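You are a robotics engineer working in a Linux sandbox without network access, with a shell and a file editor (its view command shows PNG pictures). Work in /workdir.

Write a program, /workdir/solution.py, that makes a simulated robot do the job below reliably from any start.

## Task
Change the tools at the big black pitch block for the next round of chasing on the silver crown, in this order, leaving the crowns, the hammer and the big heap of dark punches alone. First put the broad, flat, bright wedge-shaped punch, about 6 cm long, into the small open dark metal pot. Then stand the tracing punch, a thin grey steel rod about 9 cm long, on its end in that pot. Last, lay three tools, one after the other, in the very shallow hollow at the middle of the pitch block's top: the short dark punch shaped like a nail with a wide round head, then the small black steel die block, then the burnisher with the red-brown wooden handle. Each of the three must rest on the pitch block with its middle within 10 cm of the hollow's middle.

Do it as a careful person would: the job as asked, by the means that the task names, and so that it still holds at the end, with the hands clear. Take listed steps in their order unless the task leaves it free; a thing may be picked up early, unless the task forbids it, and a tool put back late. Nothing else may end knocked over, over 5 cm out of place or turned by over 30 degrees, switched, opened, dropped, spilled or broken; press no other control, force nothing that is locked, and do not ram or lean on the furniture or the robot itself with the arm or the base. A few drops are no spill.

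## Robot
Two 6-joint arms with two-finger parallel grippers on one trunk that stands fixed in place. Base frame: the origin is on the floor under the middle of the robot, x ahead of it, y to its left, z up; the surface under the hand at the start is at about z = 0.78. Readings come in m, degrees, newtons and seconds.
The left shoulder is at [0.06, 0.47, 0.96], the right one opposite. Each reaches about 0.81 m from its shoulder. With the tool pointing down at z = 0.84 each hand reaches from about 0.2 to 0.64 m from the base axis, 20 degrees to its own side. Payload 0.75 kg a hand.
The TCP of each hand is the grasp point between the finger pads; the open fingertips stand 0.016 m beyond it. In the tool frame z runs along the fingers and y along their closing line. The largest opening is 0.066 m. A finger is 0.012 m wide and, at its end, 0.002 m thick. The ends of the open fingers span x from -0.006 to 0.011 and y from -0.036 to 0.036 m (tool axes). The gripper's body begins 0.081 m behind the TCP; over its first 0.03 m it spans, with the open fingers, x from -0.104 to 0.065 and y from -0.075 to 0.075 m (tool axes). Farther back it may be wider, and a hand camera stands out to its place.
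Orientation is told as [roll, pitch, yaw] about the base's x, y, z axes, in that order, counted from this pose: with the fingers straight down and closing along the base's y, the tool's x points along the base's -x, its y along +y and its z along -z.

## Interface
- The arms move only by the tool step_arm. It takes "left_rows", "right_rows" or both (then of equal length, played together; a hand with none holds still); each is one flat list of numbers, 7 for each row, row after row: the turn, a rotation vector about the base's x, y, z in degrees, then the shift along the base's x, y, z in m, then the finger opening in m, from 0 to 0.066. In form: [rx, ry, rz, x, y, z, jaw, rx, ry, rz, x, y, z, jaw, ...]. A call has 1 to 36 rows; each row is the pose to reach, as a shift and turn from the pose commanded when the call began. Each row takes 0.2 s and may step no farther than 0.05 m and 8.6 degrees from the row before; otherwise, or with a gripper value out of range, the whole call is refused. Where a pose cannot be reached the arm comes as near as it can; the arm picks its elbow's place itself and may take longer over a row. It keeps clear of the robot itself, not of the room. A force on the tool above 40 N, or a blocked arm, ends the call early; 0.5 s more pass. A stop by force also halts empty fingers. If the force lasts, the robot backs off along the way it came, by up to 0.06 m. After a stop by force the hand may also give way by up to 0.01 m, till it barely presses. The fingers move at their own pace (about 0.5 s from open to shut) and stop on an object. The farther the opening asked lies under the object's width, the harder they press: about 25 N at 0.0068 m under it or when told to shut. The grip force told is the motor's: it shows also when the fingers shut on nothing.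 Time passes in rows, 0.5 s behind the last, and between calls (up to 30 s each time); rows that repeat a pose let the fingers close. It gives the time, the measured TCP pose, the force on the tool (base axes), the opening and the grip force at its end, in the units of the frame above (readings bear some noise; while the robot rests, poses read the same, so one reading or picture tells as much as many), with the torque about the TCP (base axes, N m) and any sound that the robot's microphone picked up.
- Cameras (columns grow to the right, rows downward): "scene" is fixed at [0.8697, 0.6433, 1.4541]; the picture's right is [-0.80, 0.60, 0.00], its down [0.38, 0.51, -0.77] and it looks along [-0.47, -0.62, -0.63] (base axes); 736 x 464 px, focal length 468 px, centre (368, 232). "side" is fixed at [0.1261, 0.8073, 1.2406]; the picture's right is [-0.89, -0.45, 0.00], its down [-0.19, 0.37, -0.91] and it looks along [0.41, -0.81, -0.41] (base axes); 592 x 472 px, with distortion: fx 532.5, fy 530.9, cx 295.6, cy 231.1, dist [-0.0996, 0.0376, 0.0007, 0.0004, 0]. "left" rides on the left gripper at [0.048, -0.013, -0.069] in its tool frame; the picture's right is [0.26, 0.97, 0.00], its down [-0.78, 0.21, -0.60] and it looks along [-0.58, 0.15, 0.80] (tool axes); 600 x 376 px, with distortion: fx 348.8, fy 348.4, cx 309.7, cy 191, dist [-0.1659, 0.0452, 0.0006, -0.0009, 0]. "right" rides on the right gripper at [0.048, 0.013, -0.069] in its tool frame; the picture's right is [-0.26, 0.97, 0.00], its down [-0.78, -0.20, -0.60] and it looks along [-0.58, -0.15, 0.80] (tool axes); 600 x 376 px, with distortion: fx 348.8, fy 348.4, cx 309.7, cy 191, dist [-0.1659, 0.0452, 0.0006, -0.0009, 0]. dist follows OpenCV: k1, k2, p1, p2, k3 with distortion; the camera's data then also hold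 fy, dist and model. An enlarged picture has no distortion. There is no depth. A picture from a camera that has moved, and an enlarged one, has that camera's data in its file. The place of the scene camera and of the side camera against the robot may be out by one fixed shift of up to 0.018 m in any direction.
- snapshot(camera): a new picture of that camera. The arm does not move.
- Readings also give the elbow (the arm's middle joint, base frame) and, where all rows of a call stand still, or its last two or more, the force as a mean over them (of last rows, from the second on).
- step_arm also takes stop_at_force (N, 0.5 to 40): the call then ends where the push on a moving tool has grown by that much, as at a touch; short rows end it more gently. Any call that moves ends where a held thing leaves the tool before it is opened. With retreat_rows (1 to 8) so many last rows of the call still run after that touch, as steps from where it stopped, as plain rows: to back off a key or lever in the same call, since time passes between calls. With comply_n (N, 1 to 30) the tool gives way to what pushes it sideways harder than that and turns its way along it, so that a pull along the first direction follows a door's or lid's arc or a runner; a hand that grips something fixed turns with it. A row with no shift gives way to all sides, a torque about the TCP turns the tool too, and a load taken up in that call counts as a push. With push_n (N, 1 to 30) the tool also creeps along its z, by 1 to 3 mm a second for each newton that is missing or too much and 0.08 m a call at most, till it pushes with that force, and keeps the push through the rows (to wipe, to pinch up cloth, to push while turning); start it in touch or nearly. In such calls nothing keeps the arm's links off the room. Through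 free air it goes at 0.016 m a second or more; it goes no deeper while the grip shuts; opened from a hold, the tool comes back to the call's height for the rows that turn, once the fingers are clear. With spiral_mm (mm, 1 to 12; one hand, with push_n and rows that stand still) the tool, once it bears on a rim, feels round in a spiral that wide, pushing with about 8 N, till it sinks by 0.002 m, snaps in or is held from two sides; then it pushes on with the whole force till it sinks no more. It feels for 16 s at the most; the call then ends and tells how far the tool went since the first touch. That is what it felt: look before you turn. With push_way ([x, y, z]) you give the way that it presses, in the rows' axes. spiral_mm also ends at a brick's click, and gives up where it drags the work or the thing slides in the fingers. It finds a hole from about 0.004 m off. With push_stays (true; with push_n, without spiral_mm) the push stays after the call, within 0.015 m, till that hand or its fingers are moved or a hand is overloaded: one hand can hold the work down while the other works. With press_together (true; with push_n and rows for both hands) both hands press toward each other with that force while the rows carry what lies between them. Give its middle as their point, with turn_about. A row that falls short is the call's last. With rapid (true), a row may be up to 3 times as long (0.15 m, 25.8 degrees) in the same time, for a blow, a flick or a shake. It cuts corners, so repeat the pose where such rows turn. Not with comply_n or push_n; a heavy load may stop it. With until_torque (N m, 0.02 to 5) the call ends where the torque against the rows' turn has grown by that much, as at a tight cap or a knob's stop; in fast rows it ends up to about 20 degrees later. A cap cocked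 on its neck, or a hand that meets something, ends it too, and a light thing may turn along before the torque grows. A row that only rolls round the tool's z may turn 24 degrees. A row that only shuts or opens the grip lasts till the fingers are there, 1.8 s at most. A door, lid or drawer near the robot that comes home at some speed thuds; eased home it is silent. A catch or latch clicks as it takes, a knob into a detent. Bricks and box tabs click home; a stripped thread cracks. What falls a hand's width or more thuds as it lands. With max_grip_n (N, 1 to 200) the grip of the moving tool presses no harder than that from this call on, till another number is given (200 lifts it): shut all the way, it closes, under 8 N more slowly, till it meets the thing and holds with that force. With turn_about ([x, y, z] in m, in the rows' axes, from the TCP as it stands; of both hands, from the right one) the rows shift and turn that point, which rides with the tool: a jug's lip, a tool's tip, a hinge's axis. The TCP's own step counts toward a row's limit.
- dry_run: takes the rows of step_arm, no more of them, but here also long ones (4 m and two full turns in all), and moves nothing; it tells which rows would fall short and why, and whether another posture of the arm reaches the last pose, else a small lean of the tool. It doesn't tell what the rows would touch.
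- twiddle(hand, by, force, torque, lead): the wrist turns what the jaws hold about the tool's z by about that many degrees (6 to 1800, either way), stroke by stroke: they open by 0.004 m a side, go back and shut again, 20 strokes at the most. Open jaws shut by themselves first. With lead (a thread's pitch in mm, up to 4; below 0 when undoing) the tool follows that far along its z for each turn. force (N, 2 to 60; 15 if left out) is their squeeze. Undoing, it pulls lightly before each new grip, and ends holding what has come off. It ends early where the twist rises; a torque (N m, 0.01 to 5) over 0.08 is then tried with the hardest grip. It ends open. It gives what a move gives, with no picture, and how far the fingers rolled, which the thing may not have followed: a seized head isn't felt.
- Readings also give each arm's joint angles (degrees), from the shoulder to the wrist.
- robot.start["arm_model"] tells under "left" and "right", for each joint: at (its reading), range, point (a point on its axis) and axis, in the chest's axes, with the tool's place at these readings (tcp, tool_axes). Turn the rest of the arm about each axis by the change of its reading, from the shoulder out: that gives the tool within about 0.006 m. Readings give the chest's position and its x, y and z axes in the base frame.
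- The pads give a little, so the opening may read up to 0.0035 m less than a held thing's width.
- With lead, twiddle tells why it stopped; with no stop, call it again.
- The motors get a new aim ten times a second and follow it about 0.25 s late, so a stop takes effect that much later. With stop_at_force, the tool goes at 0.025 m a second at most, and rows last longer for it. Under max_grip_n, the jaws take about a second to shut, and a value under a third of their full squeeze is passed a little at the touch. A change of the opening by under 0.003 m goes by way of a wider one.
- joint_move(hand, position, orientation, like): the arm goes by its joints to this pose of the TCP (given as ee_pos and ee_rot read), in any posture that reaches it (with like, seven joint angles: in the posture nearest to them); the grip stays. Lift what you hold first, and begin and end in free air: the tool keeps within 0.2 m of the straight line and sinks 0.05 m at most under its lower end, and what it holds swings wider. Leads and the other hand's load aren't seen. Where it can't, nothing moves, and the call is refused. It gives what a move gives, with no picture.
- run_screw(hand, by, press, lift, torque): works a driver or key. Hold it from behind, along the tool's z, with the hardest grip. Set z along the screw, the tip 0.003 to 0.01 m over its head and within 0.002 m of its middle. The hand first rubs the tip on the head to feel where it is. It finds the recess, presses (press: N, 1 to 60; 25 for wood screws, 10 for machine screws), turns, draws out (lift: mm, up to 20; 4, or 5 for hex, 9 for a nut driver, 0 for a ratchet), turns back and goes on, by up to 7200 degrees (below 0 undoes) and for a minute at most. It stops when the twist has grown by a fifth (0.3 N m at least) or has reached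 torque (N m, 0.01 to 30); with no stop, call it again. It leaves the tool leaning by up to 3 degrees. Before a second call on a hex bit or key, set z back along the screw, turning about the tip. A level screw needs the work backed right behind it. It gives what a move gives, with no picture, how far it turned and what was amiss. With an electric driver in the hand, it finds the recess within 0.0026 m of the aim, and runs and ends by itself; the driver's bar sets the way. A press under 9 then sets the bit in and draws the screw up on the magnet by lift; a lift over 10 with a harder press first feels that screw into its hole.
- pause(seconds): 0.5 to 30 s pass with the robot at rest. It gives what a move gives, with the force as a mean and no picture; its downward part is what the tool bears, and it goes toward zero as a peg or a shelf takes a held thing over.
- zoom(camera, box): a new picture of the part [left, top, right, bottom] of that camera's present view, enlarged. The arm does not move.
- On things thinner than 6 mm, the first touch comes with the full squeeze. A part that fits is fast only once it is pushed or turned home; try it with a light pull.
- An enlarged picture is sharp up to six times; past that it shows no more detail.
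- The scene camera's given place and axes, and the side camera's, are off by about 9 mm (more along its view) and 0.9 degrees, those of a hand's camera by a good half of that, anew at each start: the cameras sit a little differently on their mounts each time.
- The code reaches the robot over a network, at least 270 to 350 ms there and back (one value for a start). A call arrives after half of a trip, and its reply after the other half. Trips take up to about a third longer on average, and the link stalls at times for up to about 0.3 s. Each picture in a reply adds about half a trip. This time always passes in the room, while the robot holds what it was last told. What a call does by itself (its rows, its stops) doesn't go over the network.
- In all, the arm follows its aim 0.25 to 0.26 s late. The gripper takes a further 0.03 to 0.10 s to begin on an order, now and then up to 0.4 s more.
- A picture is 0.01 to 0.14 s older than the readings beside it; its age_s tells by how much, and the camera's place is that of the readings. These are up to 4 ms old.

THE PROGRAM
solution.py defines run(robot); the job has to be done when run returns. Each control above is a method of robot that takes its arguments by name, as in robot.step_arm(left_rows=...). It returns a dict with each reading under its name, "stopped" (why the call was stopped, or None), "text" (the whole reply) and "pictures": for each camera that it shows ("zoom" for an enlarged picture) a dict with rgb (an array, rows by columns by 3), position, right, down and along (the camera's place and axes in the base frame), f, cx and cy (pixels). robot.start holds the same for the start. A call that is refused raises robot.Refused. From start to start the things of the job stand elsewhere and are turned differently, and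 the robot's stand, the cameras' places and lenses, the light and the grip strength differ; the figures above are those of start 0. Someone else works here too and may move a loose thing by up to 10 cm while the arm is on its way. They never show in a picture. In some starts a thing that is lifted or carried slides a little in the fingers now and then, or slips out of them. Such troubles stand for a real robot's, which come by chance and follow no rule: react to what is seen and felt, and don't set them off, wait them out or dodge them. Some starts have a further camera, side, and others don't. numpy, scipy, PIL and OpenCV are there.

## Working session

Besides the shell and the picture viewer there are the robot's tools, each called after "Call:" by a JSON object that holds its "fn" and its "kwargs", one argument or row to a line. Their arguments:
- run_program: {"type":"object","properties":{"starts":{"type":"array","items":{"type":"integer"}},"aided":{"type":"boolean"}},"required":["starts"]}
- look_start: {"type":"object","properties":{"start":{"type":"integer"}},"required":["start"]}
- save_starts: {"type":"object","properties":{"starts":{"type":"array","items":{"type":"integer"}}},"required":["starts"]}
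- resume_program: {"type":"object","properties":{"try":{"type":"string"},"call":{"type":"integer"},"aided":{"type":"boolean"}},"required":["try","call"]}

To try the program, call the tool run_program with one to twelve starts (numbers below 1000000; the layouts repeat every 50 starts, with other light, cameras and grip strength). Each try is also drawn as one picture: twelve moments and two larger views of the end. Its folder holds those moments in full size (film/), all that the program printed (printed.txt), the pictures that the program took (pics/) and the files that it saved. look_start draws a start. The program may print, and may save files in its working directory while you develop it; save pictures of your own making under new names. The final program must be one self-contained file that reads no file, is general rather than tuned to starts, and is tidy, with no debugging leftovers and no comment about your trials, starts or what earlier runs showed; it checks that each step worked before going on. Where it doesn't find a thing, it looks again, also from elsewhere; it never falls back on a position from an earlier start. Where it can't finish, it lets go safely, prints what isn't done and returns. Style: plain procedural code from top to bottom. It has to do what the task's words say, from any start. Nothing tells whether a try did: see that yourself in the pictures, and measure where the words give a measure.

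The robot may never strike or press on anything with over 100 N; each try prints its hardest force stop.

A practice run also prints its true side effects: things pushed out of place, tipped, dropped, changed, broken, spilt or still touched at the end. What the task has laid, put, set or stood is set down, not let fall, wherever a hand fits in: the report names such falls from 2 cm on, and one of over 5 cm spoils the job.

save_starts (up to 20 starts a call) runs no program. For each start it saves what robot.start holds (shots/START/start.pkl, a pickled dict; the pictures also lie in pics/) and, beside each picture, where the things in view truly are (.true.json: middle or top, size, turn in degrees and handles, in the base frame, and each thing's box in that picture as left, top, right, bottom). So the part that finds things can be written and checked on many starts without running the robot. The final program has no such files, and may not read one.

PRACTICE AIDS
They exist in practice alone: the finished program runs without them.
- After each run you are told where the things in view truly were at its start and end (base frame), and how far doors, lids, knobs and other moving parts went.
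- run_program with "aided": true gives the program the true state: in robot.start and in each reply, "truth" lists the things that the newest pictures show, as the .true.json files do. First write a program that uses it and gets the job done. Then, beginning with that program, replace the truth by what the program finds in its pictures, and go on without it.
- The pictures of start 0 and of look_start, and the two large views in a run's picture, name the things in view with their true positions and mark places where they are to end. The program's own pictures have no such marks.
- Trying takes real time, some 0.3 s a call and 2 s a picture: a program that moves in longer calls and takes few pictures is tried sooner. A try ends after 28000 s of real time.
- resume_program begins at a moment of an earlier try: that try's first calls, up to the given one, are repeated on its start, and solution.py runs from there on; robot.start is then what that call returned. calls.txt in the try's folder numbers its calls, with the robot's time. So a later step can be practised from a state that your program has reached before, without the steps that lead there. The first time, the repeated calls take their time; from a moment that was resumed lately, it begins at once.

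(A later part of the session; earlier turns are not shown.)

View /workdir/view/scenes0.png

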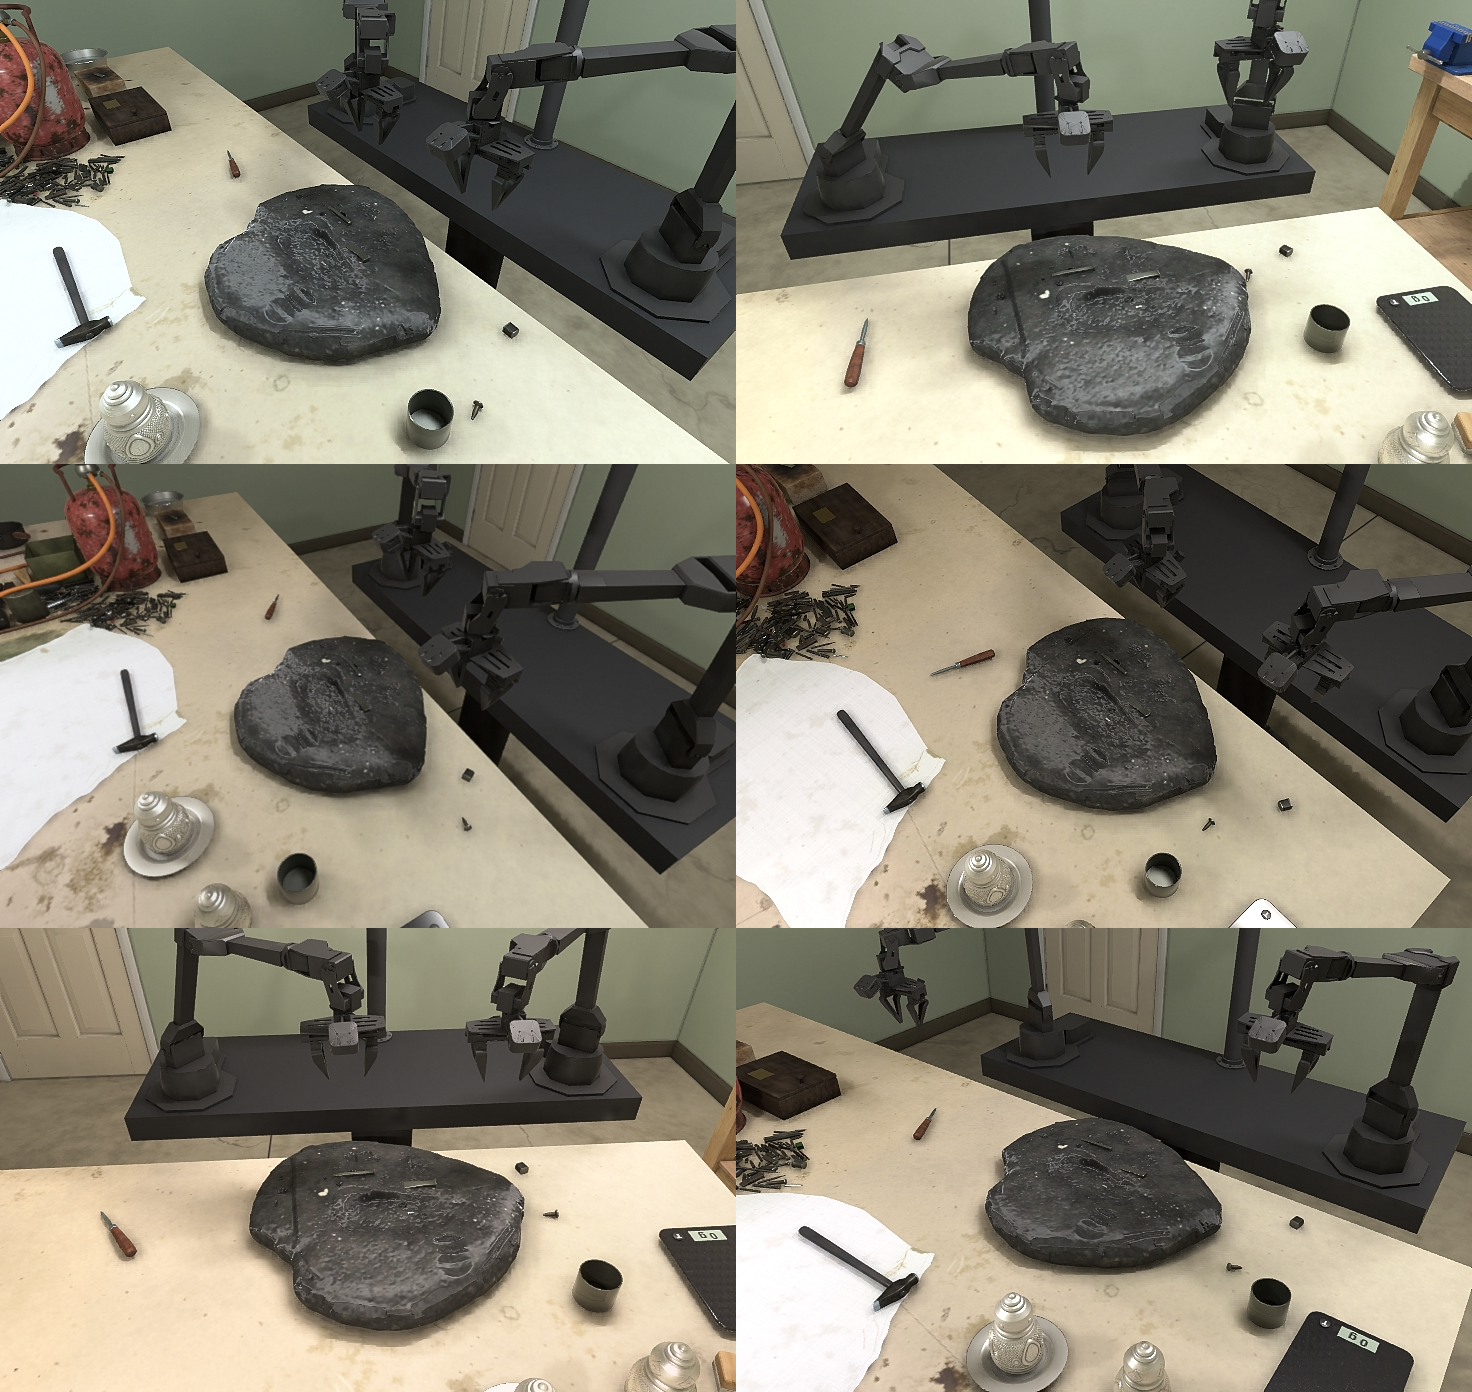

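View /workdir/view/scenes1.png

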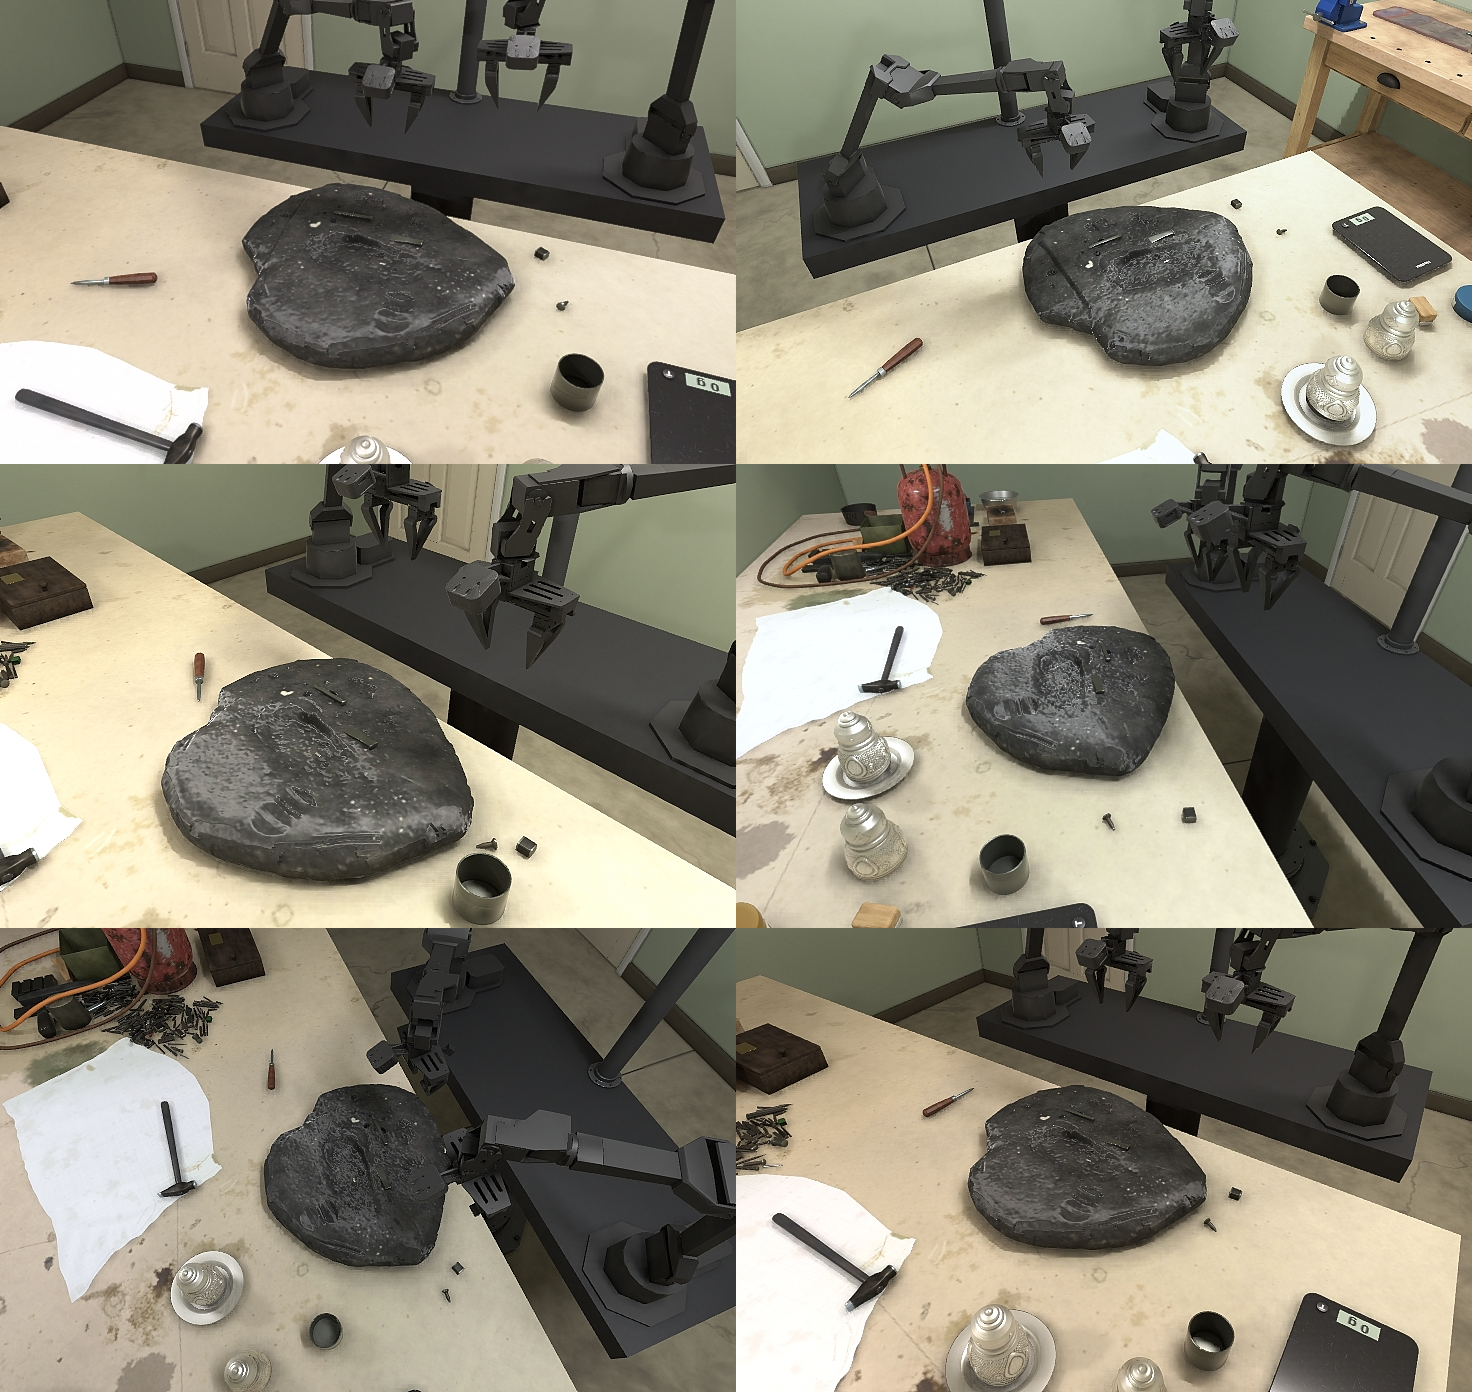

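```bash
cd /workdir
cat > solution.py <<'E'
import numpy as np, cv2, time, pickle
from scipy.spatial.transform import Rotation as Rot
R0=np.diag([-1.,1,-1])
def pose(r,h):
    return np.array(r[h+'_ee_pos']), Rot.from_euler('xyz',r[h+'_ee_rot'],degrees=True).as_matrix()@R0
def run(robot):
    r=robot.start
    print([k for k in r]); print([m for m in dir(robot) if not m.startswith('_')])
    T={t['name']:t for t in r['truth'] if 'centre' in t}
    sc=r['pictures']['scene']
    def proj(c,p):
        d=np.array(p)-c['position']; z=d@c['along']
        return np.array([c['cx']+c['f']*(d@c['right'])/z,c['cy']+c['f']*(d@c['down'])/z])
    for n in ['broad punch','tracing punch','doming punch','steel die block','punch pot','burnisher']:
        u=proj(sc,T[n]['centre'])
        z=robot.zoom(camera='scene',box=[int(u[0]-60),int(u[1]-38),int(u[0]+60),int(u[1]+38)])
        print(n,[k for k in z],{a:(b if a!='rgb' else b.shape) for a,b in z['pictures']['zoom'].items()})
    print(z['text'])
    cmd={h:list(pose(r,h)) for h in('left','right')}
    def go(h,p,R,jaw=0.066,**kw):
        p0,Ra=cmd[h]
        rv=Rot.from_matrix(R@Ra.T).as_rotvec(degrees=True); d=np.array(p)-p0
        n=int(max(np.linalg.norm(rv)/8,np.linalg.norm(d)/0.04))+1
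        rows=[]
        for i in range(1,n+1): rows+=list(rv*i/n)+list(d*i/n)+[jaw]
        rows+=rows[-7:]
        r=robot.step_arm(**{h+'_rows':[float(x) for x in rows]},**kw)
        cmd[h]=[np.array(p),R]
        pp,RR=pose(r,h)
        print('GO',h,p,'->',pp,'err',np.round(pp-p,4),np.round(Rot.from_matrix(RR@R.T).as_rotvec(degrees=True),1),list(r['pictures']),r['stopped'])
        print(r['text'])
        return r
    def ori(az,tilt):
        return Rot.from_euler('yz',[-tilt,az],degrees=True).as_matrix()@R0
    go('right',[0.35,-0.40,1.02],ori(0,0))
    b=np.array(T['broad punch']['centre'])
    r=go('left',b+[-0.03,0.05,0.10],ori(-50,0))
    print(robot.dry_run(left_rows=[0,0,0,0.3,0,0,0.066]))
    r=robot.snapshot(camera='left'); print(r['text'])
    r=go('left',b+[-0.0,0.02,0.05],ori(-90,10))
    r=robot.snapshot(camera='left')
    z=robot.zoom(camera='left',box=[150,60,450,300])
    print({a:(b if a!='rgb' else b.shape) for a,b in z['pictures']['zoom'].items()})
    r=go('left',b+[-0.0,0.02,0.05],ori(-90,10),0.0)
    r=robot.snapshot(camera='left')
    t=np.array(T['tracing punch']['centre'])
    r=go('left',t+[-0.0,0.05,0.06],ori(-90,35),0.04)
    r=robot.snapshot(camera='left')
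    r=robot.snapshot(camera='scene')
    r=robot.snapshot(camera='side')
E
```

```text
(no output)
```

Call:
{"fn": "run_program", "kwargs": {
  "starts": [0],
  "aided": true
}}

```text
start 0: the program ran to its end; ended at 17 s after 19 calls; force stops 0; side effects: none; picture: runs/002_start0/film.png
truly, at the start (base frame, m): broad punch middle [0.48, 0.08, 0.854], turned -90.0 degrees; punch pot middle [0.586, 0.401, 0.807], turned 0.0 degrees; tracing punch middle [0.44, -0.04, 0.854], turned -90.0 degrees; punch pot top [0.586, 0.401, 0.784], turned 0.0 degrees; doming punch middle [0.51, 0.427, 0.785], turned 22.0 degrees; pitch block hollow top [0.555, 0.022, 0.842], turned 90.0 degrees; steel die block middle [0.343, 0.358, 0.788], turned -91.0 degrees; burnisher middle [0.491, -0.498, 0.788], turned -105.0 degrees; pitch block middle [0.518, 0.023, 0.819], turned 90.0 degrees; middle left upper drawer middle [0.477, -0.175, 0.637], slid to 0.0 (shut 0.0, open 0.34); far left upper drawer middle [0.477, 0.395, 0.637], slid to 0.0 (shut 0.0, open 0.34); scale tare button middle [0.594, 0.535, 0.799], slid to -0.0 (shut 0.0, open 0.002)
truly, at the end (base frame, m): broad punch middle [0.48, 0.08, 0.854], turned -90.0 degrees; punch pot middle [0.586, 0.401, 0.807], turned 0.0 degrees; tracing punch middle [0.44, -0.04, 0.854], turned -90.0 degrees; punch pot top [0.586, 0.401, 0.784], turned 0.0 degrees; doming punch middle [0.51, 0.427, 0.785], turned 22.0 degrees; pitch block hollow top [0.555, 0.022, 0.842], turned 90.0 degrees; steel die block middle [0.343, 0.358, 0.788], turned -91.0 degrees; burnisher middle [0.491, -0.498, 0.788], turned -105.0 degrees; pitch block middle [0.518, 0.023, 0.819], turned 90.0 degrees; silver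 offcut middle [0.544, 0.055, 0.843], turned 90.0 degrees; middle left upper drawer middle [0.477, -0.175, 0.637], slid to 0.0 (shut 0.0, open 0.34); middle left lower drawer middle [0.477, -0.175, 0.5], slid to 0.0 (shut 0.0, open 0.34)
truly, parts that move: middle left upper drawer slides from 0 (shut) to 340 (open) mm: 0 at the start, 0 to 0 on the way, 0 at the end; far left upper drawer slides from 0 (shut) to 340 (open) mm: 0 at the start, 0 to 0 on the way, 0 at the end; scale tare button slides from 0 (shut) to 2 (open) mm: -0 at the start, -0 to -0 on the way, -0 at the end; middle left lower drawer slides from 0 (shut) to 340 (open) mm: 0 at the start, 0 to 0 on the way, 0 at the end
0.3997, 1.0247]
right_ee_rot: [0.4, 0.9, 0.1]
right_ft_force: [10.0, 2.5, 2.5]
right_wrist_torque: [-0.09, 0.21, -0.03]
right_grip_width: 0.0661
right_finger_force: 0.0
right_joint angles: [13.2, -10.3, 0.0, 108.3, 0.6, 82.9, 13.0]
right_elbow: [0.0667, -0.4666, 1.2642]
left joints allow a turn about the tool's z of: [120.0, -220.0]
chest position: [0.0, 0.0001, 0.96]
chest axes: [[1.0, 0.0, 0.0], [0.0, 1.0, 0.0], [0.0, 0.0, 1.0]]
{'position': array([0.4662, 0.1603, 0.9624]), 'right': array([ 0.965 ,  0.2524, -0.0719]), 'down': array([ 0.2264, -0.6627,  0.7138]), 'along': array([ 0.1325, -0.7051, -0.6966]), 'f': 516.9, 'cx': 315.7, 'cy': 206.4, 'age_s': 0.103, 'rgb': (377, 600, 3)}
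GO left [0.48  0.1   0.904] -> [0.4786 0.1012 0.9009] err [-0.0014  0.0012 -0.0031] [-0.1  1.4  0.2] [] None
clock: 13.2
left_ee_pos: [0.4786, 0.1012, 0.9009]
left_ee_rot: [-1.4, -10.1, -89.6]
left_ft_force: [7.3, -4.3, 3.6]
left_mean force: [0.42, -0.08, 3.29]
left_wrist_torque: [0.22, 0.39, -0.04]
left_grip_width: 0.0
left_finger_force: 18.5
left_joint angles: [38.3, 41.3, 0.0, 57.9, 9.0, 75.6, -53.3]
left_elbow: [0.2512, 0.3211, 1.1464]
right_ee_pos: [0.3503, -0.4, 1.0246]
right_ee_rot: [0.5, 0.9, 0.1]
right_ft_force: [11.5, 3.8, 2.9]
right_mean force: [12.38, 3.79, 3.54]
right_wrist_torque: [-0.1, 0.31, -0.04]
right_grip_width: 0.0661
right_finger_force: 0.1
right_joint angles: [13.1, -10.4, 0.0, 108.4, 0.7, 82.8, 12.9]
right_elbow: [0.0627, -0.4681, 1.2665]
left joints allow a turn about the tool's z of: [120.0, -220.0]
chest position: [0.0, 0.0001, 0.96]
chest axes: [[1.0, 0.0, 0.0], [0.0, 1.0, 0.0], [0.0, 0.0, 1.0]]
GO left [0.44  0.01  0.914] -> [0.4387 0.0136 0.8894] err [-0.0013  0.0036 -0.0246] [ 1.3  3.  -0.1] [] None
clock: 15.5
left_ee_pos: [0.4387, 0.0136, 0.8894]
left_ee_rot: [-3.6, -33.6, -88.1]
left_ft_force: [18.2, -14.3, -2.1]
left_wrist_torque: [0.29, 0.26, -0.24]
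left_grip_width: 0.0401
left_finger_force: 0.1
left_joint angles: [41.8, 39.3, 0.0, 69.9, 33.2, 53.8, -63.4]
left_elbow: [0.2364, 0.3117, 1.1546]
right_ee_pos: [0.3501, -0.4001, 1.0245]
right_ee_rot: [0.5, 0.9, 0.0]
right_ft_force: [10.2, 3.9, 1.7]
right_wrist_torque: [-0.13, 0.26, -0.03]
right_grip_width: 0.0661
right_finger_force: 0.1
right_joint angles: [13.1, -10.5, 0.0, 108.4, 0.7, 82.8, 12.9]
right_elbow: [0.0627, -0.4681, 1.2665]
left joints allow a turn about the tool's z of: [110.0, -240.0]
chest position: [0.0, 0.0001, 0.96]
chest axes: [[1.0, 0.0, 0.0], [0.0, 1.0, 0.0], [0.0, 0.0, 1.0]]
```

```bash
cd /workdir; ls -R runs | head -70; cat runs/002_start0/calls.txt | cut -c1-200; head -c 5000 runs/002_start0/printed.txt
```

```text
runs:
002_start0

runs/002_start0:
calls.txt
film
film.png
pics
printed.txt
solution.py

runs/002_start0/film:
00_0s.png
01_0s.png
02_6s.png
03_6s.png
04_6s.png
05_11s.png
06_11s.png
07_16s.png
08_16s.png
09_16s.png
10_17s.png
11_17s.png

runs/002_start0/pics:
000_left.json
000_left.png
000_right.json
000_right.png
000_scene.json
000_scene.png
000_side.json
000_side.png
001_zoom.json
001_zoom.png
002_zoom.json
002_zoom.png
003_zoom.json
003_zoom.png
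004_zoom.json
004_zoom.png
005_zoom.json
005_zoom.png
006_zoom.json
006_zoom.png
011_left.json
011_left.png
014_left.json
014_left.png
015_zoom.json
015_zoom.png
017_left.json
017_left.png
019_left.json
019_left.png
020_scene.json
020_scene.png
021_side.json
021_side.png
1 0.2 s zoom
2 0.7 s zoom
3 1.1 s zoom
4 1.6 s zoom
5 2.0 s zoom
6 2.5 s zoom
7 5.4 s step_arm
8 7.8 s step_arm
9 8.1 s dry_run
10 8.4 s snapshot
11 10.8 s step_arm
12 11.1 s snapshot
13 11.5 s zoom
14 13.2 s step_arm
15 13.5 s snapshot
16 15.5 s step_arm
17 15.8 s snapshot
18 16.2 s snapshot
19 16.7 s snapshot
['stopped', 'text', 'clock', 'left_ee_pos', 'left_ee_rot', 'left_ft_force', 'left_wrist_torque', 'left_grip_width', 'left_finger_force', 'left_joint angles', 'left_elbow', 'right_ee_pos', 'right_ee_rot', 'right_ft_force', 'right_wrist_torque', 'right_grip_width', 'right_finger_force', 'right_joint angles', 'right_elbow', 'chest position', 'chest axes', 'truth', 'pictures', 'arm_model']
['Refused', 'start']
broad punch ['stopped', 'text', '6.11 times; it has an f, cx and cy of its own', 'truth', 'pictures'] {'position': array([0.8697, 0.6433, 1.4541]), 'right': array([-0.7966,  0.6045,  0.    ]), 'down': array([ 0.3837,  0.5056, -0.7728]), 'along': array([-0.4671, -0.6156, -0.6347]), 'f': 2854.7, 'cx': 465.7, 'cy': 140.4, 'age_s': 0.103, 'rgb': (464, 736, 3)}
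tracing punch ['stopped', 'text', '6.11 times; it has an f, cx and cy of its own', 'truth', 'pictures'] {'position': array([0.8697, 0.6433, 1.4541]), 'right': array([-0.7966,  0.6045,  0.    ]), 'down': array([ 0.3837,  0.5056, -0.7728]), 'along': array([-0.4671, -0.6156, -0.6347]), 'f': 2854.7, 'cx': 575.6, 'cy': 366.3, 'age_s': 0.098, 'rgb': (464, 736, 3)}
doming punch ['stopped', 'text', '6.11 times; it has an f, cx and cy of its own', 'truth', 'pictures'] {'position': array([0.8697, 0.6433, 1.4541]), 'right': array([-0.7966,  0.6045,  0.    ]), 'down': array([ 0.3837,  0.5056, -0.7728]), 'along': array([-0.4671, -0.6156, -0.6347]), 'f': 2854.7, 'cx': -242.5, 'cy': -824.2, 'age_s': 0.106, 'rgb': (464, 736, 3)}
steel die block ['stopped', 'text', '6.11 times; it has an f, cx and cy of its own', 'truth', 'pictures'] {'position': array([0.8697, 0.6433, 1.4541]), 'right': array([-0.7966,  0.6045,  0.    ]), 'down': array([ 0.3837,  0.5056, -0.7728]), 'along': array([-0.4671, -0.6156, -0.6347]), 'f': 2854.7, 'cx': -462.3, 'cy': -335.8, 'age_s': 0.091, 'rgb': (464, 736, 3)}
punch pot ['stopped', 'text', '6.11 times; it has an f, cx and cy of its own', 'truth', 'pictures'] {'position': array([0.8697, 0.6433, 1.4541]), 'right': array([-0.7966,  0.6045,  0.    ]), 'down': array([ 0.3837,  0.5056, -0.7728]), 'along': array([-0.4671, -0.6156, -0.6347]), 'f': 2854.7, 'cx': 44.4, 'cy': -873.1, 'age_s': 0.1, 'rgb': (464, 736, 3)}
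burnisher ['stopped', 'text', '6.11 times; it has an f, cx and cy of its own', 'truth', 'pictures'] {'position': array([0.8697, 0.6433, 1.4541]), 'right': array([-0.7966,  0.6045,  0.    ]), 'down': array([ 0.3837,  0.5056, -0.7728]), 'along': array([-0.4671, -0.6156, -0.6347]), 'f': 2854.7, 'cx': 1222.7, 'cy': 689.9, 'age_s': 0.095, 'rgb': (464, 736, 3)}
6.11 times; it has an f, cx and cy of its own
GO right [0.35, -0.4, 1.02] -> [ 0.3512 -0.3995  1.0251] err [0.0012 0.0005 0.0051] [0.4 0.9 0.1] [] None
clock: 5.4
left_ee_pos: [0.3435, 0.239, 1.0219]
left_ee_rot: [0.4, 0.4, 0.0]
left_ft_force: [-1.2, 0.8, -0.9]
left_wrist_torque: [-0.04, 0.02, 0.02]
left_grip_width: 0.0659
left_finger_force: 0.1
left_joint angles: [39.2, 2.0, 0.0, 94.9, 0.0, 83.6, 39.1]
left_elbow: [0.1146, 0.4269, 1.2577]
right_ee_pos: [0.3512, -0.3995, 1.0251]
right_ee_rot: [0.4, 0.9, 0.1]
right_ft_force: [14.1, 5.0, 5.4]
right_wrist_torque: [-0.15, 0.23, -0.01]
right_grip_width: 0.0661
right_finger_force: 0.0
right_joint angles: [13.3, -10.2, 0.0, 108.1, 0.6, 82.9, 13.0]
right_elbow: [0.0667, -0.4666, 1.2642]
right joints allow a turn about the tool's z of: [160.0, -180.0]
chest position: [0.0, 0.0001, 0.96]
chest axes: [[1.0, 0.0, 0.0], [0.0, 1.0, 0.0], [0.0, 0.0, 1.0]]
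GO left [0.45  0.13  0.954] -> [0.4499 0.1317 0.9536] err [-0.0001  0.0017 -0.0004] [-0.6  0.7  0.2] [] None
clock: 7.8
left_ee_pos: [0.4499, 0.1317, 0.9536]
left_ee_rot: [-0.9, 0.0, -49.8]
left_ft_force: [-16.3, 14.1, -4.3]
left_wrist_torque: [-0.36, -0.3, 0.08]
left_grip_width: 0.0659
left_finger_force: 0.0
left_joint angles: [40.6, 34.1, 0.0, 60.1, 0.9, 86.0, -9.2]
left_elbow: [0.2231, 0.3272, 1.1729]
right_ee_pos: [0.3509, -0.3997, 1.0248]
right_ee_rot: [0.4, 0.9, 0.1]
right_ft_force: [12.3, 4.1, 3.9]
right_wrist_torque: [-0.15, 0.24, 0.0]
right_grip_width: 0.0661
right_finger_force: 0.2
right_joint angles: [13.2, -10.3, 0.0, 108.2, 0.6, 82.9, 13.0]
right_elbow: [0.0667, -0.4666, 1.2642]
left joints allow a turn about the tool's z of: [160.0, -180.0]
chest position: [0.0, 0.0001, 0.96]
chest axes: [[1.0, 0.0, 0.0], [0.0, 1.0, 0.0], [0.0, 0.0, 1.0]]
{'stopped': None, 'text': 'left hand would fall short: row 1 (row 1: the arm is stretched; short by 0.228 m and 0.0 degrees; no clear posture reaches the last pose from here)', 'left hand would fall short': 'row 1 (row 1: the arm is stretched; short by 0.228 m and 0.0 degrees; no clear posture reaches the last pose from here)', 'truth': [{'name': 'broad punch', 'centre': [0.48, 0.08, 0.854], 'size': [0.062, 0.02, 0.009], 'yaw': -90.0, 'tilt': 2, 'foot_top_z': [0.849, 0.859]}, {'name': 'punch pot', 'centre': [0.586, 0.401, 0.807], 'size': [0.066, 0.066, 0.055], 'yaw': 0.0, 'tilt': 0, 'foot_top_z': [0.78, 0.835]}, {'name': 'tracing punch', 'centre': [0.44
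```

```bash
cd /workdir; cat > tools/mont.py <<'E'
import cv2,sys,numpy as np
# usage: mont.py out cols width files...
out,cols,w=sys.argv[1],int(sys.argv[2]),int(sys.argv[3]); fs=sys.argv[4:]
h=int(w*0.63); ims=[]
for f in fs:
    i=cv2.imread(f); s=min(w/i.shape[1],h/i.shape[0]); i=cv2.resize(i,None,fx=s,fy=s,interpolation=cv2.INTER_AREA if s<1 else cv2.INTER_CUBIC)
    c=np.zeros((h,w,3),np.uint8); c[:min(h,i.shape[0]),:min(w,i.shape[1])]=i[:h,:w]
    cv2.putText(c,'/'.join(f.split('/')[-3::2])[-30:],(3,12),0,0.4,(0,0,255),1); ims.append(c)
while len(ims)%cols: ims.append(np.zeros((h,w,3),np.uint8))
cv2.imwrite(out,np.vstack([np.hstack(ims[i:i+cols]) for i in range(0,len(ims),cols)]))
E
P=runs/002_start0/pics; python3 tools/mont.py view/m.png 2 700 $P/00[1-6]_zoom.png; python3 tools/mont.py view/m2.png 2 700 $P/011_left.png $P/014_left.png $P/015_zoom.png $P/017_left.png $P/019_left.png $P/021_side.png
```

```text
(no output)
```

View /workdir/view/m.png

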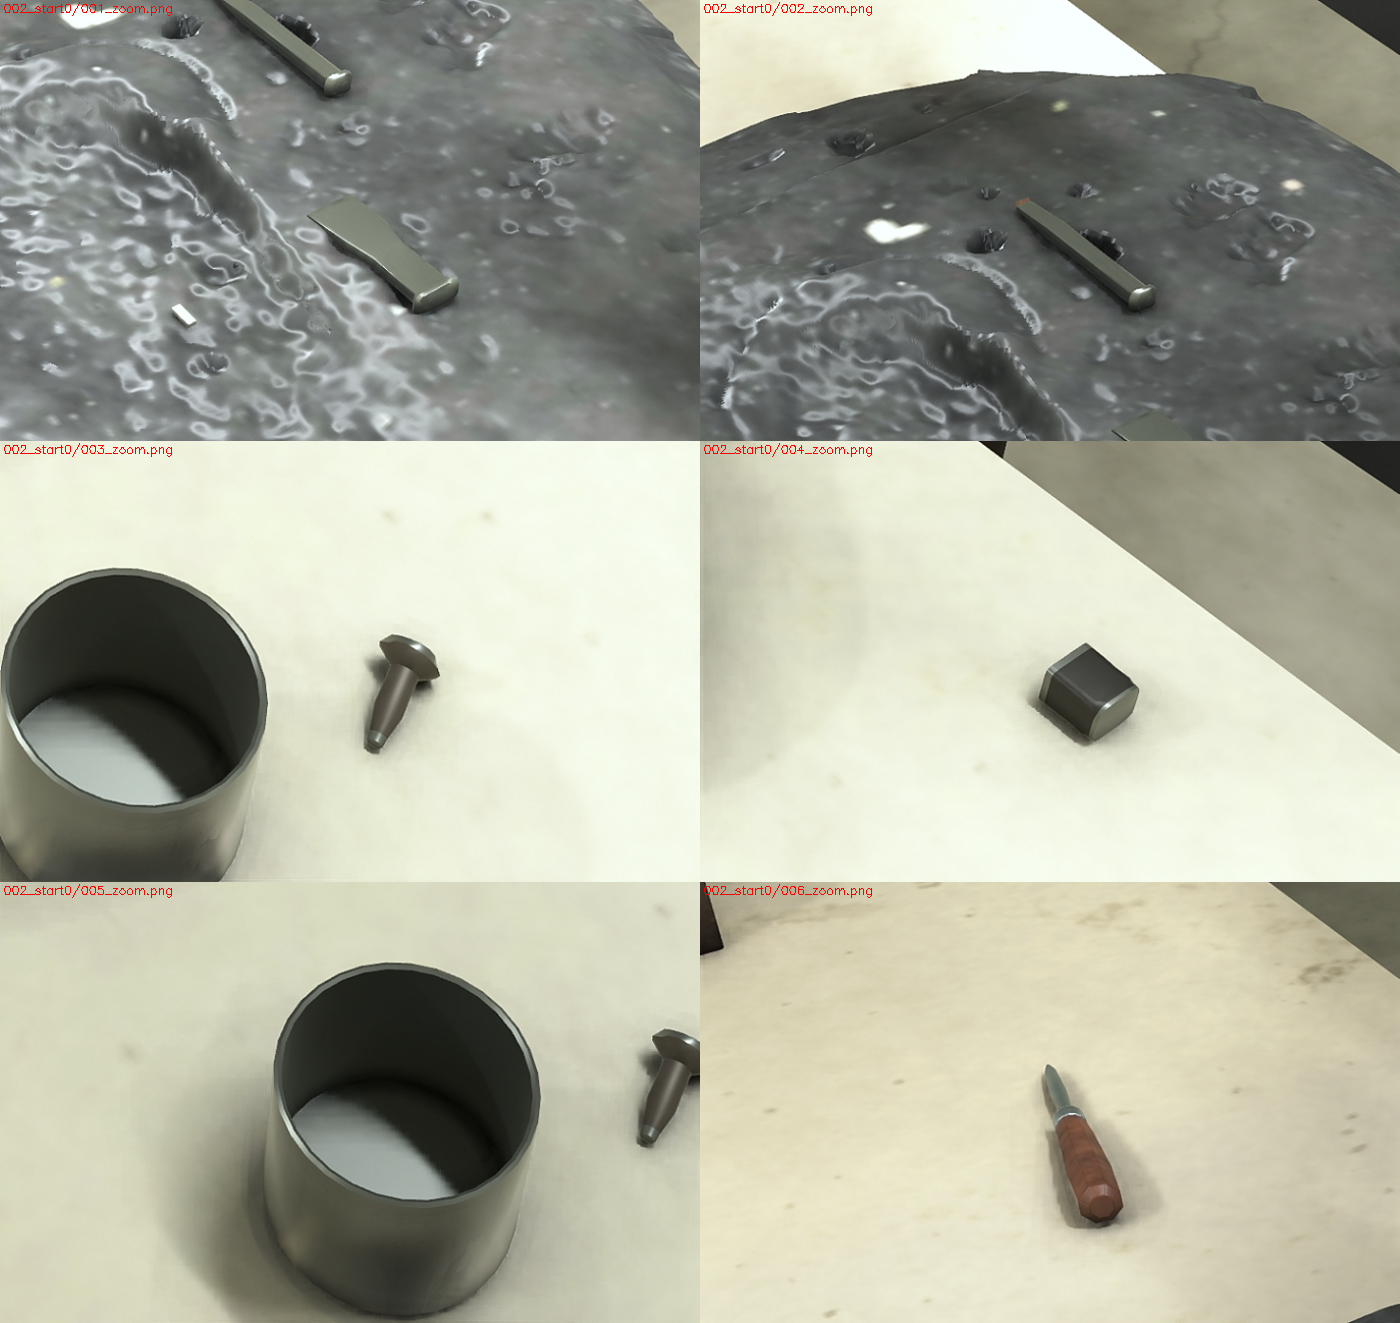

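View /workdir/view/m2.png

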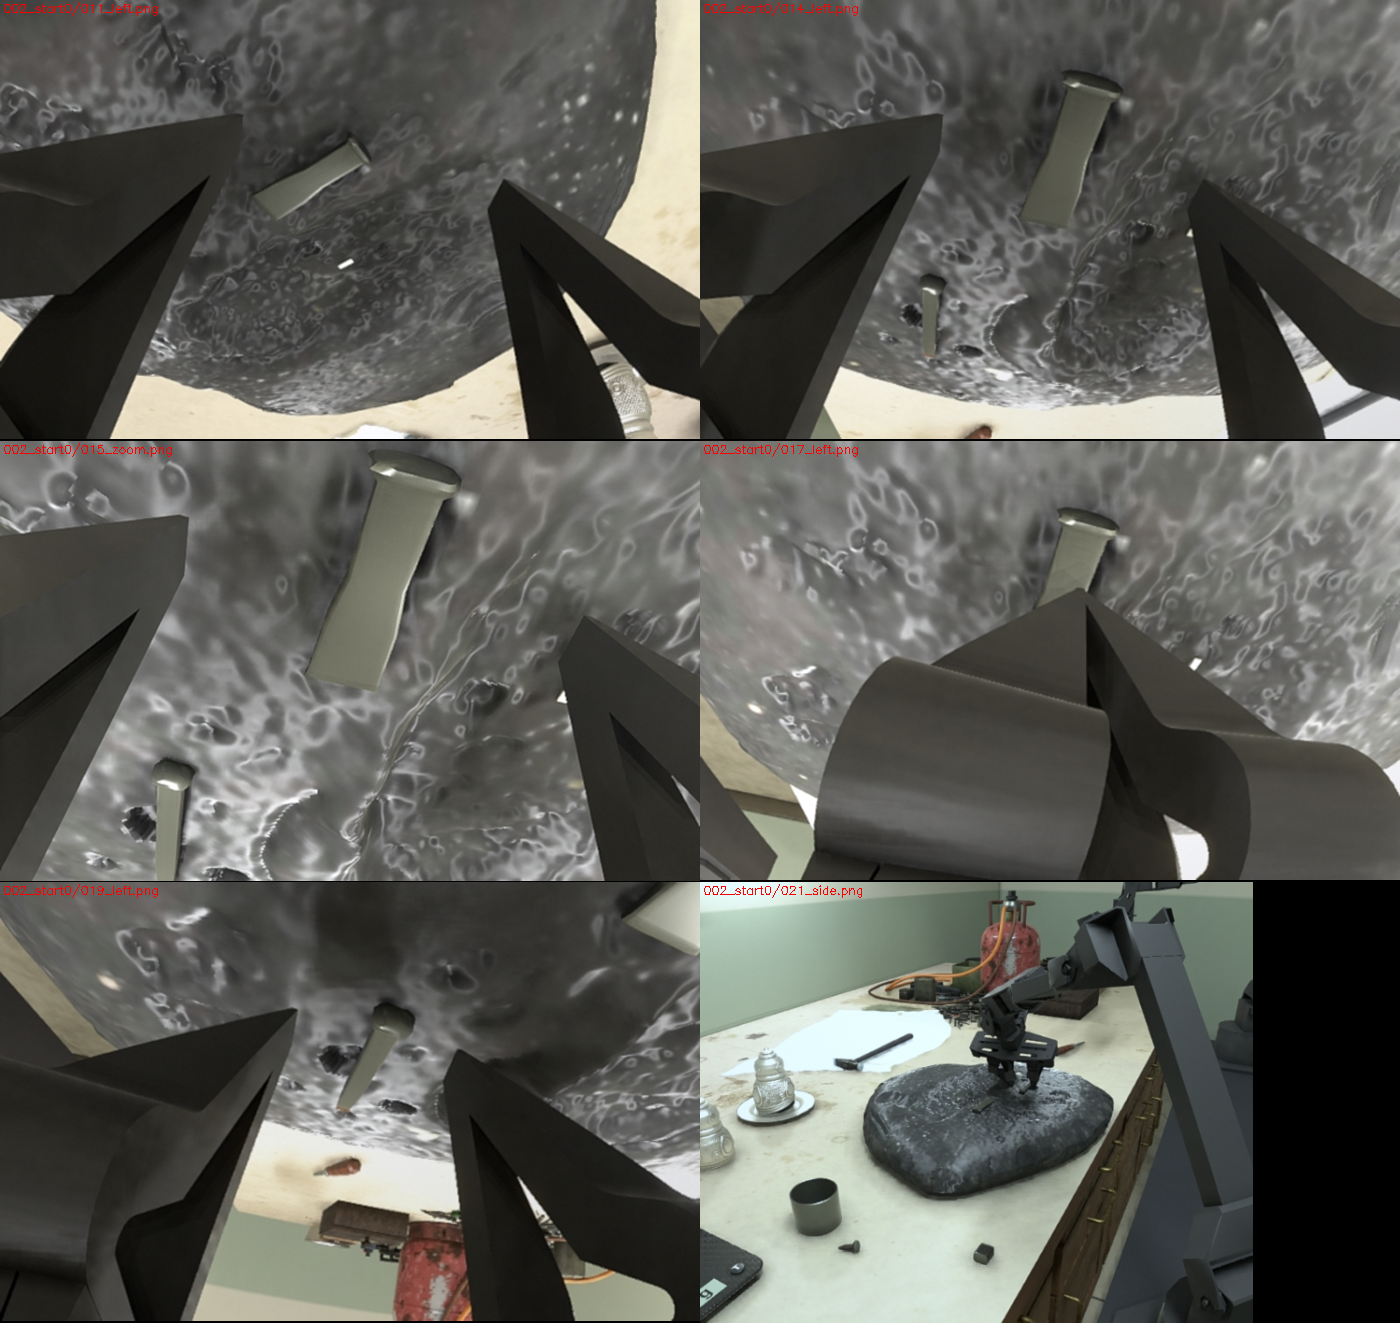

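```bash
cd /workdir; cat runs/002_start0/pics/019_left.json; echo; cat > tools/kin.py <<'E'
import numpy as np
from scipy.spatial.transform import Rotation as Rot
R0=np.diag([-1.,1,-1])
def rodr(a,t):
    K=np.array([[0,-a[2],a[1]],[a[2],0,-a[0]],[-a[1],a[0],0]])
    return np.eye(3)+np.sin(t)*K+(1-np.cos(t))*K@K
def fk(m,q,chest=np.array([0,0,.96]),jac=False):
    R=np.eye(3);t=np.zeros(3);ax=[];pt=[]
    for a,p,q0,qq in zip(m['axis'],m['point'],m['at'],q):
        a=np.array(a);p=np.array(p)
        ax.append(R@a);pt.append(R@p+t)
        if np.linalg.norm(a)<.5: continue
        Rj=rodr(a/np.linalg.norm(a),np.radians(qq-q0))
        t=t+R@(p-Rj@p);R=R@Rj
    P=R@np.array(m['tcp'])+t
    T=R@np.array(m['tool_axes']).T
    if jac:
        J=np.array([np.r_[np.cross(a,P-p),a] for a,p in zip(ax,pt)]).T
        return P+chest,T,J
    return P+chest,T
def ik(m,p,R,q):
    q=np.array(q,float)
    for i in range(100):
        P,T,J=fk(m,q,jac=True)
        e=np.r_[p-P,Rot.from_matrix(R@T.T).as_rotvec()]
        dq=J.T@np.linalg.solve(J@J.T+1e-4*np.eye(6),e)
        q+=np.degrees(np.clip(dq,-.3,.3))
        if np.abs(e).max()<1e-5:break
    return q,np.abs(e).max()
def ori(az,tilt):
    return Rot.from_euler('yz',[-tilt,az],degrees=True).as_matrix()@R0
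E
python3 -c "
import sys;sys.path.insert(0,'tools')
from kin import *
import pickle
np.set_printoptions(precision=4,suppress=True)
m=pickle.load(open('shots/0/start.pkl','rb'))['arm_model']['left']
for p,R,q in [([0.45,0.13,0.954],ori(-50,0),[40.6, 34.1, 0.0, 60.1, 0.9, 86.0, -9.2]),([0.48,.1,.904],ori(-90,10),[38.3, 41.3, 0.0, 57.9, 9.0, 75.6, -53.3]),([.44,.01,.914],ori(-90,35),[41.8, 39.3, 0.0, 69.9, 33.2, 53.8, -63.4])]:
    print(fk(m,q)[0]); qq,e=ik(m,np.array(p),R,q); print(qq,np.array(q)-qq,e)
for s in range(4):
    m=pickle.load(open(f'shots/{s}/start.pkl','rb'))['arm_model']['left']
    print(fk(m,[0,0,0,90,0,0,0]))
"; grep -A22 "GO left \[0.48" runs/002_start0/printed.txt | head -12
```

```text
{"position": [0.4273, 0.0909, 0.9212], "right": [0.9587, 0.2112, -0.1905], "down": [0.2513, -0.3165, 0.9146], "along": [0.1329, -0.9248, -0.3565], "f": 348.8, "cx": 309.7, "cy": 191.0, "fy": 348.4, "dist": [-0.1659, 0.0452, 0.0006, -0.0009, 0], "model": "radial", "age_s": 0.1}
[0.4498 0.1319 0.9533]
[41.0972 34.2843  0.     59.6379 -0.0052 86.1113 -8.9492] [-0.4972 -0.1843  0.      0.4621  0.9052 -0.1113 -0.2508] 1.3752444322223667e-07
[0.4788 0.1008 0.9015]
[ 38.6247  40.8212   0.      58.251    8.0466  74.8091 -53.1178] [-0.3247  0.4788  0.     -0.351   0.9534  0.7909 -0.1822] 9.282513524500047e-08
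[0.4385 0.0133 0.8895]
[ 42.2944  36.5782   0.      70.4132  32.2751  52.5323 -63.0754] [-0.4944  2.7218  0.     -0.5132  0.9249  1.2677 -0.3246] 3.131297913802969e-06
(array([0.6194, 0.4701, 1.26  ]), array([[ 0.0006, -0.0001,  1.    ],
       [-0.0007,  1.    ,  0.0001],
       [-1.    , -0.0007,  0.0006]]))
(array([0.6193, 0.4699, 1.2601]), array([[ 0.0009, -0.    ,  1.    ],
       [-0.0007,  1.    ,  0.0001],
       [-1.    , -0.0007,  0.0009]]))
(array([0.6193, 0.4699, 1.2601]), array([[ 0.0008,  0.0001,  1.0001],
       [-0.0008,  1.    , -0.0001],
       [-1.    , -0.0008,  0.0008]]))
(array([0.6193, 0.4699, 1.2601]), array([[ 0.0008, -0.    ,  1.    ],
       [-0.0007,  1.    , -0.    ],
       [-1.    , -0.0007,  0.0008]]))
GO left [0.48  0.1   0.904] -> [0.4772 0.1024 0.9022] err [-0.0028  0.0024 -0.0018] [0.2 1.8 0.1] [] None
clock: 10.8
left_ee_pos: [0.4772, 0.1024, 0.9022]
left_ee_rot: [-1.8, -9.8, -89.6]
left_ft_force: [-15.3, 12.6, 0.3]
left_wrist_torque: [0.34, 0.32, -0.02]
left_grip_width: 0.0659
left_finger_force: 0.1
left_joint angles: [38.3, 41.3, 0.0, 57.8, 9.0, 76.5, -53.3]
left_elbow: [0.2478, 0.3187, 1.1441]
right_ee_pos: [0.3505, -0.3997, 1.0247]
right_ee_rot: [0.4, 0.9, 0.1]
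```

```bash
cd /workdir; cat > tools/pnp.py <<'E'
import numpy as np, json, pickle, itertools
from scipy.spatial.transform import Rotation as Rot
from scipy.optimize import least_squares
def proj(c,P,pos=None,R=None):
    pos=np.array(c['position']) if pos is None else pos
    R=np.array([c['right'],c['down'],c['along']]).T if R is None else R
    d=(P-pos)@R; x=d[...,0]/d[...,2]; y=d[...,1]/d[...,2]
    if 'dist' in c:
        k1,k2,p1,p2,k3=c['dist']; r=x*x+y*y; s=1+k1*r+k2*r*r
        x,y=x*s+2*p1*x*y+p2*(r+2*x*x), y*s+p1*(r+2*y*y)+2*p2*x*y
    return np.stack([c['cx']+c['f']*x,c['cy']+c.get('fy',c['f'])*y],-1)
def corners(t):
    s=np.array(t['size'])/2
    C=np.array(list(itertools.product([-1,1],repeat=3)))*s
    return C@Rot.from_euler('z',t['yaw'],degrees=True).as_matrix().T+t['centre']
if __name__=='__main__':
  np.set_printoptions(precision=1,suppress=True)
  for s in range(3):
    d=pickle.load(open(f'shots/{s}/start.pkl','rb'))
    for cam in ['scene','left']:
        c=d['pictures'][cam]
        for t in json.load(open(f'shots/{s}/pics/000_{cam}.true.json'))['things']:
            if 'box' in t and 'size' in t:
                u=proj(c,corners(t)); print(s,cam,t['name'],t['box'],np.r_[u.min(0),u.max(0)]-t['box'])
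E
python3 tools/pnp.py
```

```text
0 scene broad punch [345, 242, 371, 263] [-5.8 -6.8 -4.8 -3.4]
0 scene punch pot [406, 389, 454, 450] [-16.2 -13.5   1.8   3.5]
0 scene tracing punch [328, 206, 352, 226] [-5.5 -7.  -4.1 -3.9]
0 scene doming punch [471, 400, 483, 420] [-11.3  -6.4  -6.   -1.8]
0 scene steel die block [502, 322, 519, 339] [-6.4 -6.  -4.8 -4.3]
0 scene burnisher [227, 150, 241, 178] [-7.  -9.1 -3.1 -2.6]
0 scene pitch block [204, 184, 441, 361] [-47.5 -34.5  61.3  67.2]
0 left punch pot [353, 216, 414, 283] [-2.8 10.7 13.8 20.1]
0 left doming punch [417, 187, 422, 204] [ 2.1 10.9 15.  22.3]
0 left steel die block [420, 27, 457, 60] [ 1.  14.3  1.7 14.5]
0 left pitch block [-6, -22, 317, 294] [-30269.6 -16379.7     91.      64.9]
1 scene broad punch [389, 269, 424, 282] [ 9.2 -6.6 10.9 -3.7]
1 scene punch pot [567, 304, 614, 353] [ 4.6 -9.4 21.4  4.1]
1 scene tracing punch [316, 265, 359, 276] [ 7.9 -6.7  9.7 -3.9]
1 scene doming punch [508, 268, 517, 282] [ 9.6 -5.7 10.5 -3.2]
1 scene steel die block [543, 244, 557, 257] [10.1 -6.6 12.5 -4.6]
1 scene burnisher [108, 318, 132, 387] [  5.8 -12.   11.9  -1.5]
1 scene pitch block [231, 235, 515, 436] [  1.9 -40.3  87.9  34. ]
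1 left broad punch [63, 63, 120, 98] [-18.    8.7 -14.2   5. ]
1 left punch pot [287, 189, 333, 247] [-11.6  -4.    0.2   4.4]
1 left tracing punch [-3, 19, 21, 36] [-100.7  -12.6  -19.1    5.9]
1 left doming punch [296, 75, 316, 94] [-14.6  -5.3  -8.9   4.9]
1 left steel die block [397, 59, 416, 83] [-9.9 -6.1 -8.3 -4.5]
1 left pitch block [-8, -22, 280, 218] [-5438.9 -3505.3    28.4    69.8]
2 scene broad punch [351, 229, 371, 249] [ 4.3 -4.6  5.2 -1.7]
2 scene punch pot [277, 389, 319, 441] [ 2.5 -2.8  6.7 -2.1]
2 scene tracing punch [344, 194, 362, 213] [ 3.3 -5.1  4.3 -1.5]
2 scene doming punch [462, 353, 472, 368] [ 0.7 -5.6  5.1 -1.8]
2 scene steel die block [461, 304, 475, 318] [ 4.7 -3.8  4.9 -1.7]
2 scene burnisher [265, 130, 279, 156] [ 2.8 -7.3  6.9 -1.4]
2 scene pitch block [234, 171, 427, 330] [-25.1 -28.3  66.8  52.1]
2 left punch pot [248, 281, 298, 341] [ 2.2 -1.3 20.8  9.2]
2 left doming punch [391, 88, 421, 113] [-2.   0.7  5.2  9.6]
2 left steel die block [331, -22, 359, 3] [ 0.3  1.4  2.2 12.5]
2 left pitch block [-7, -22, 264, 275] [-288425.2 -163696.3      65.6      66.8]
```

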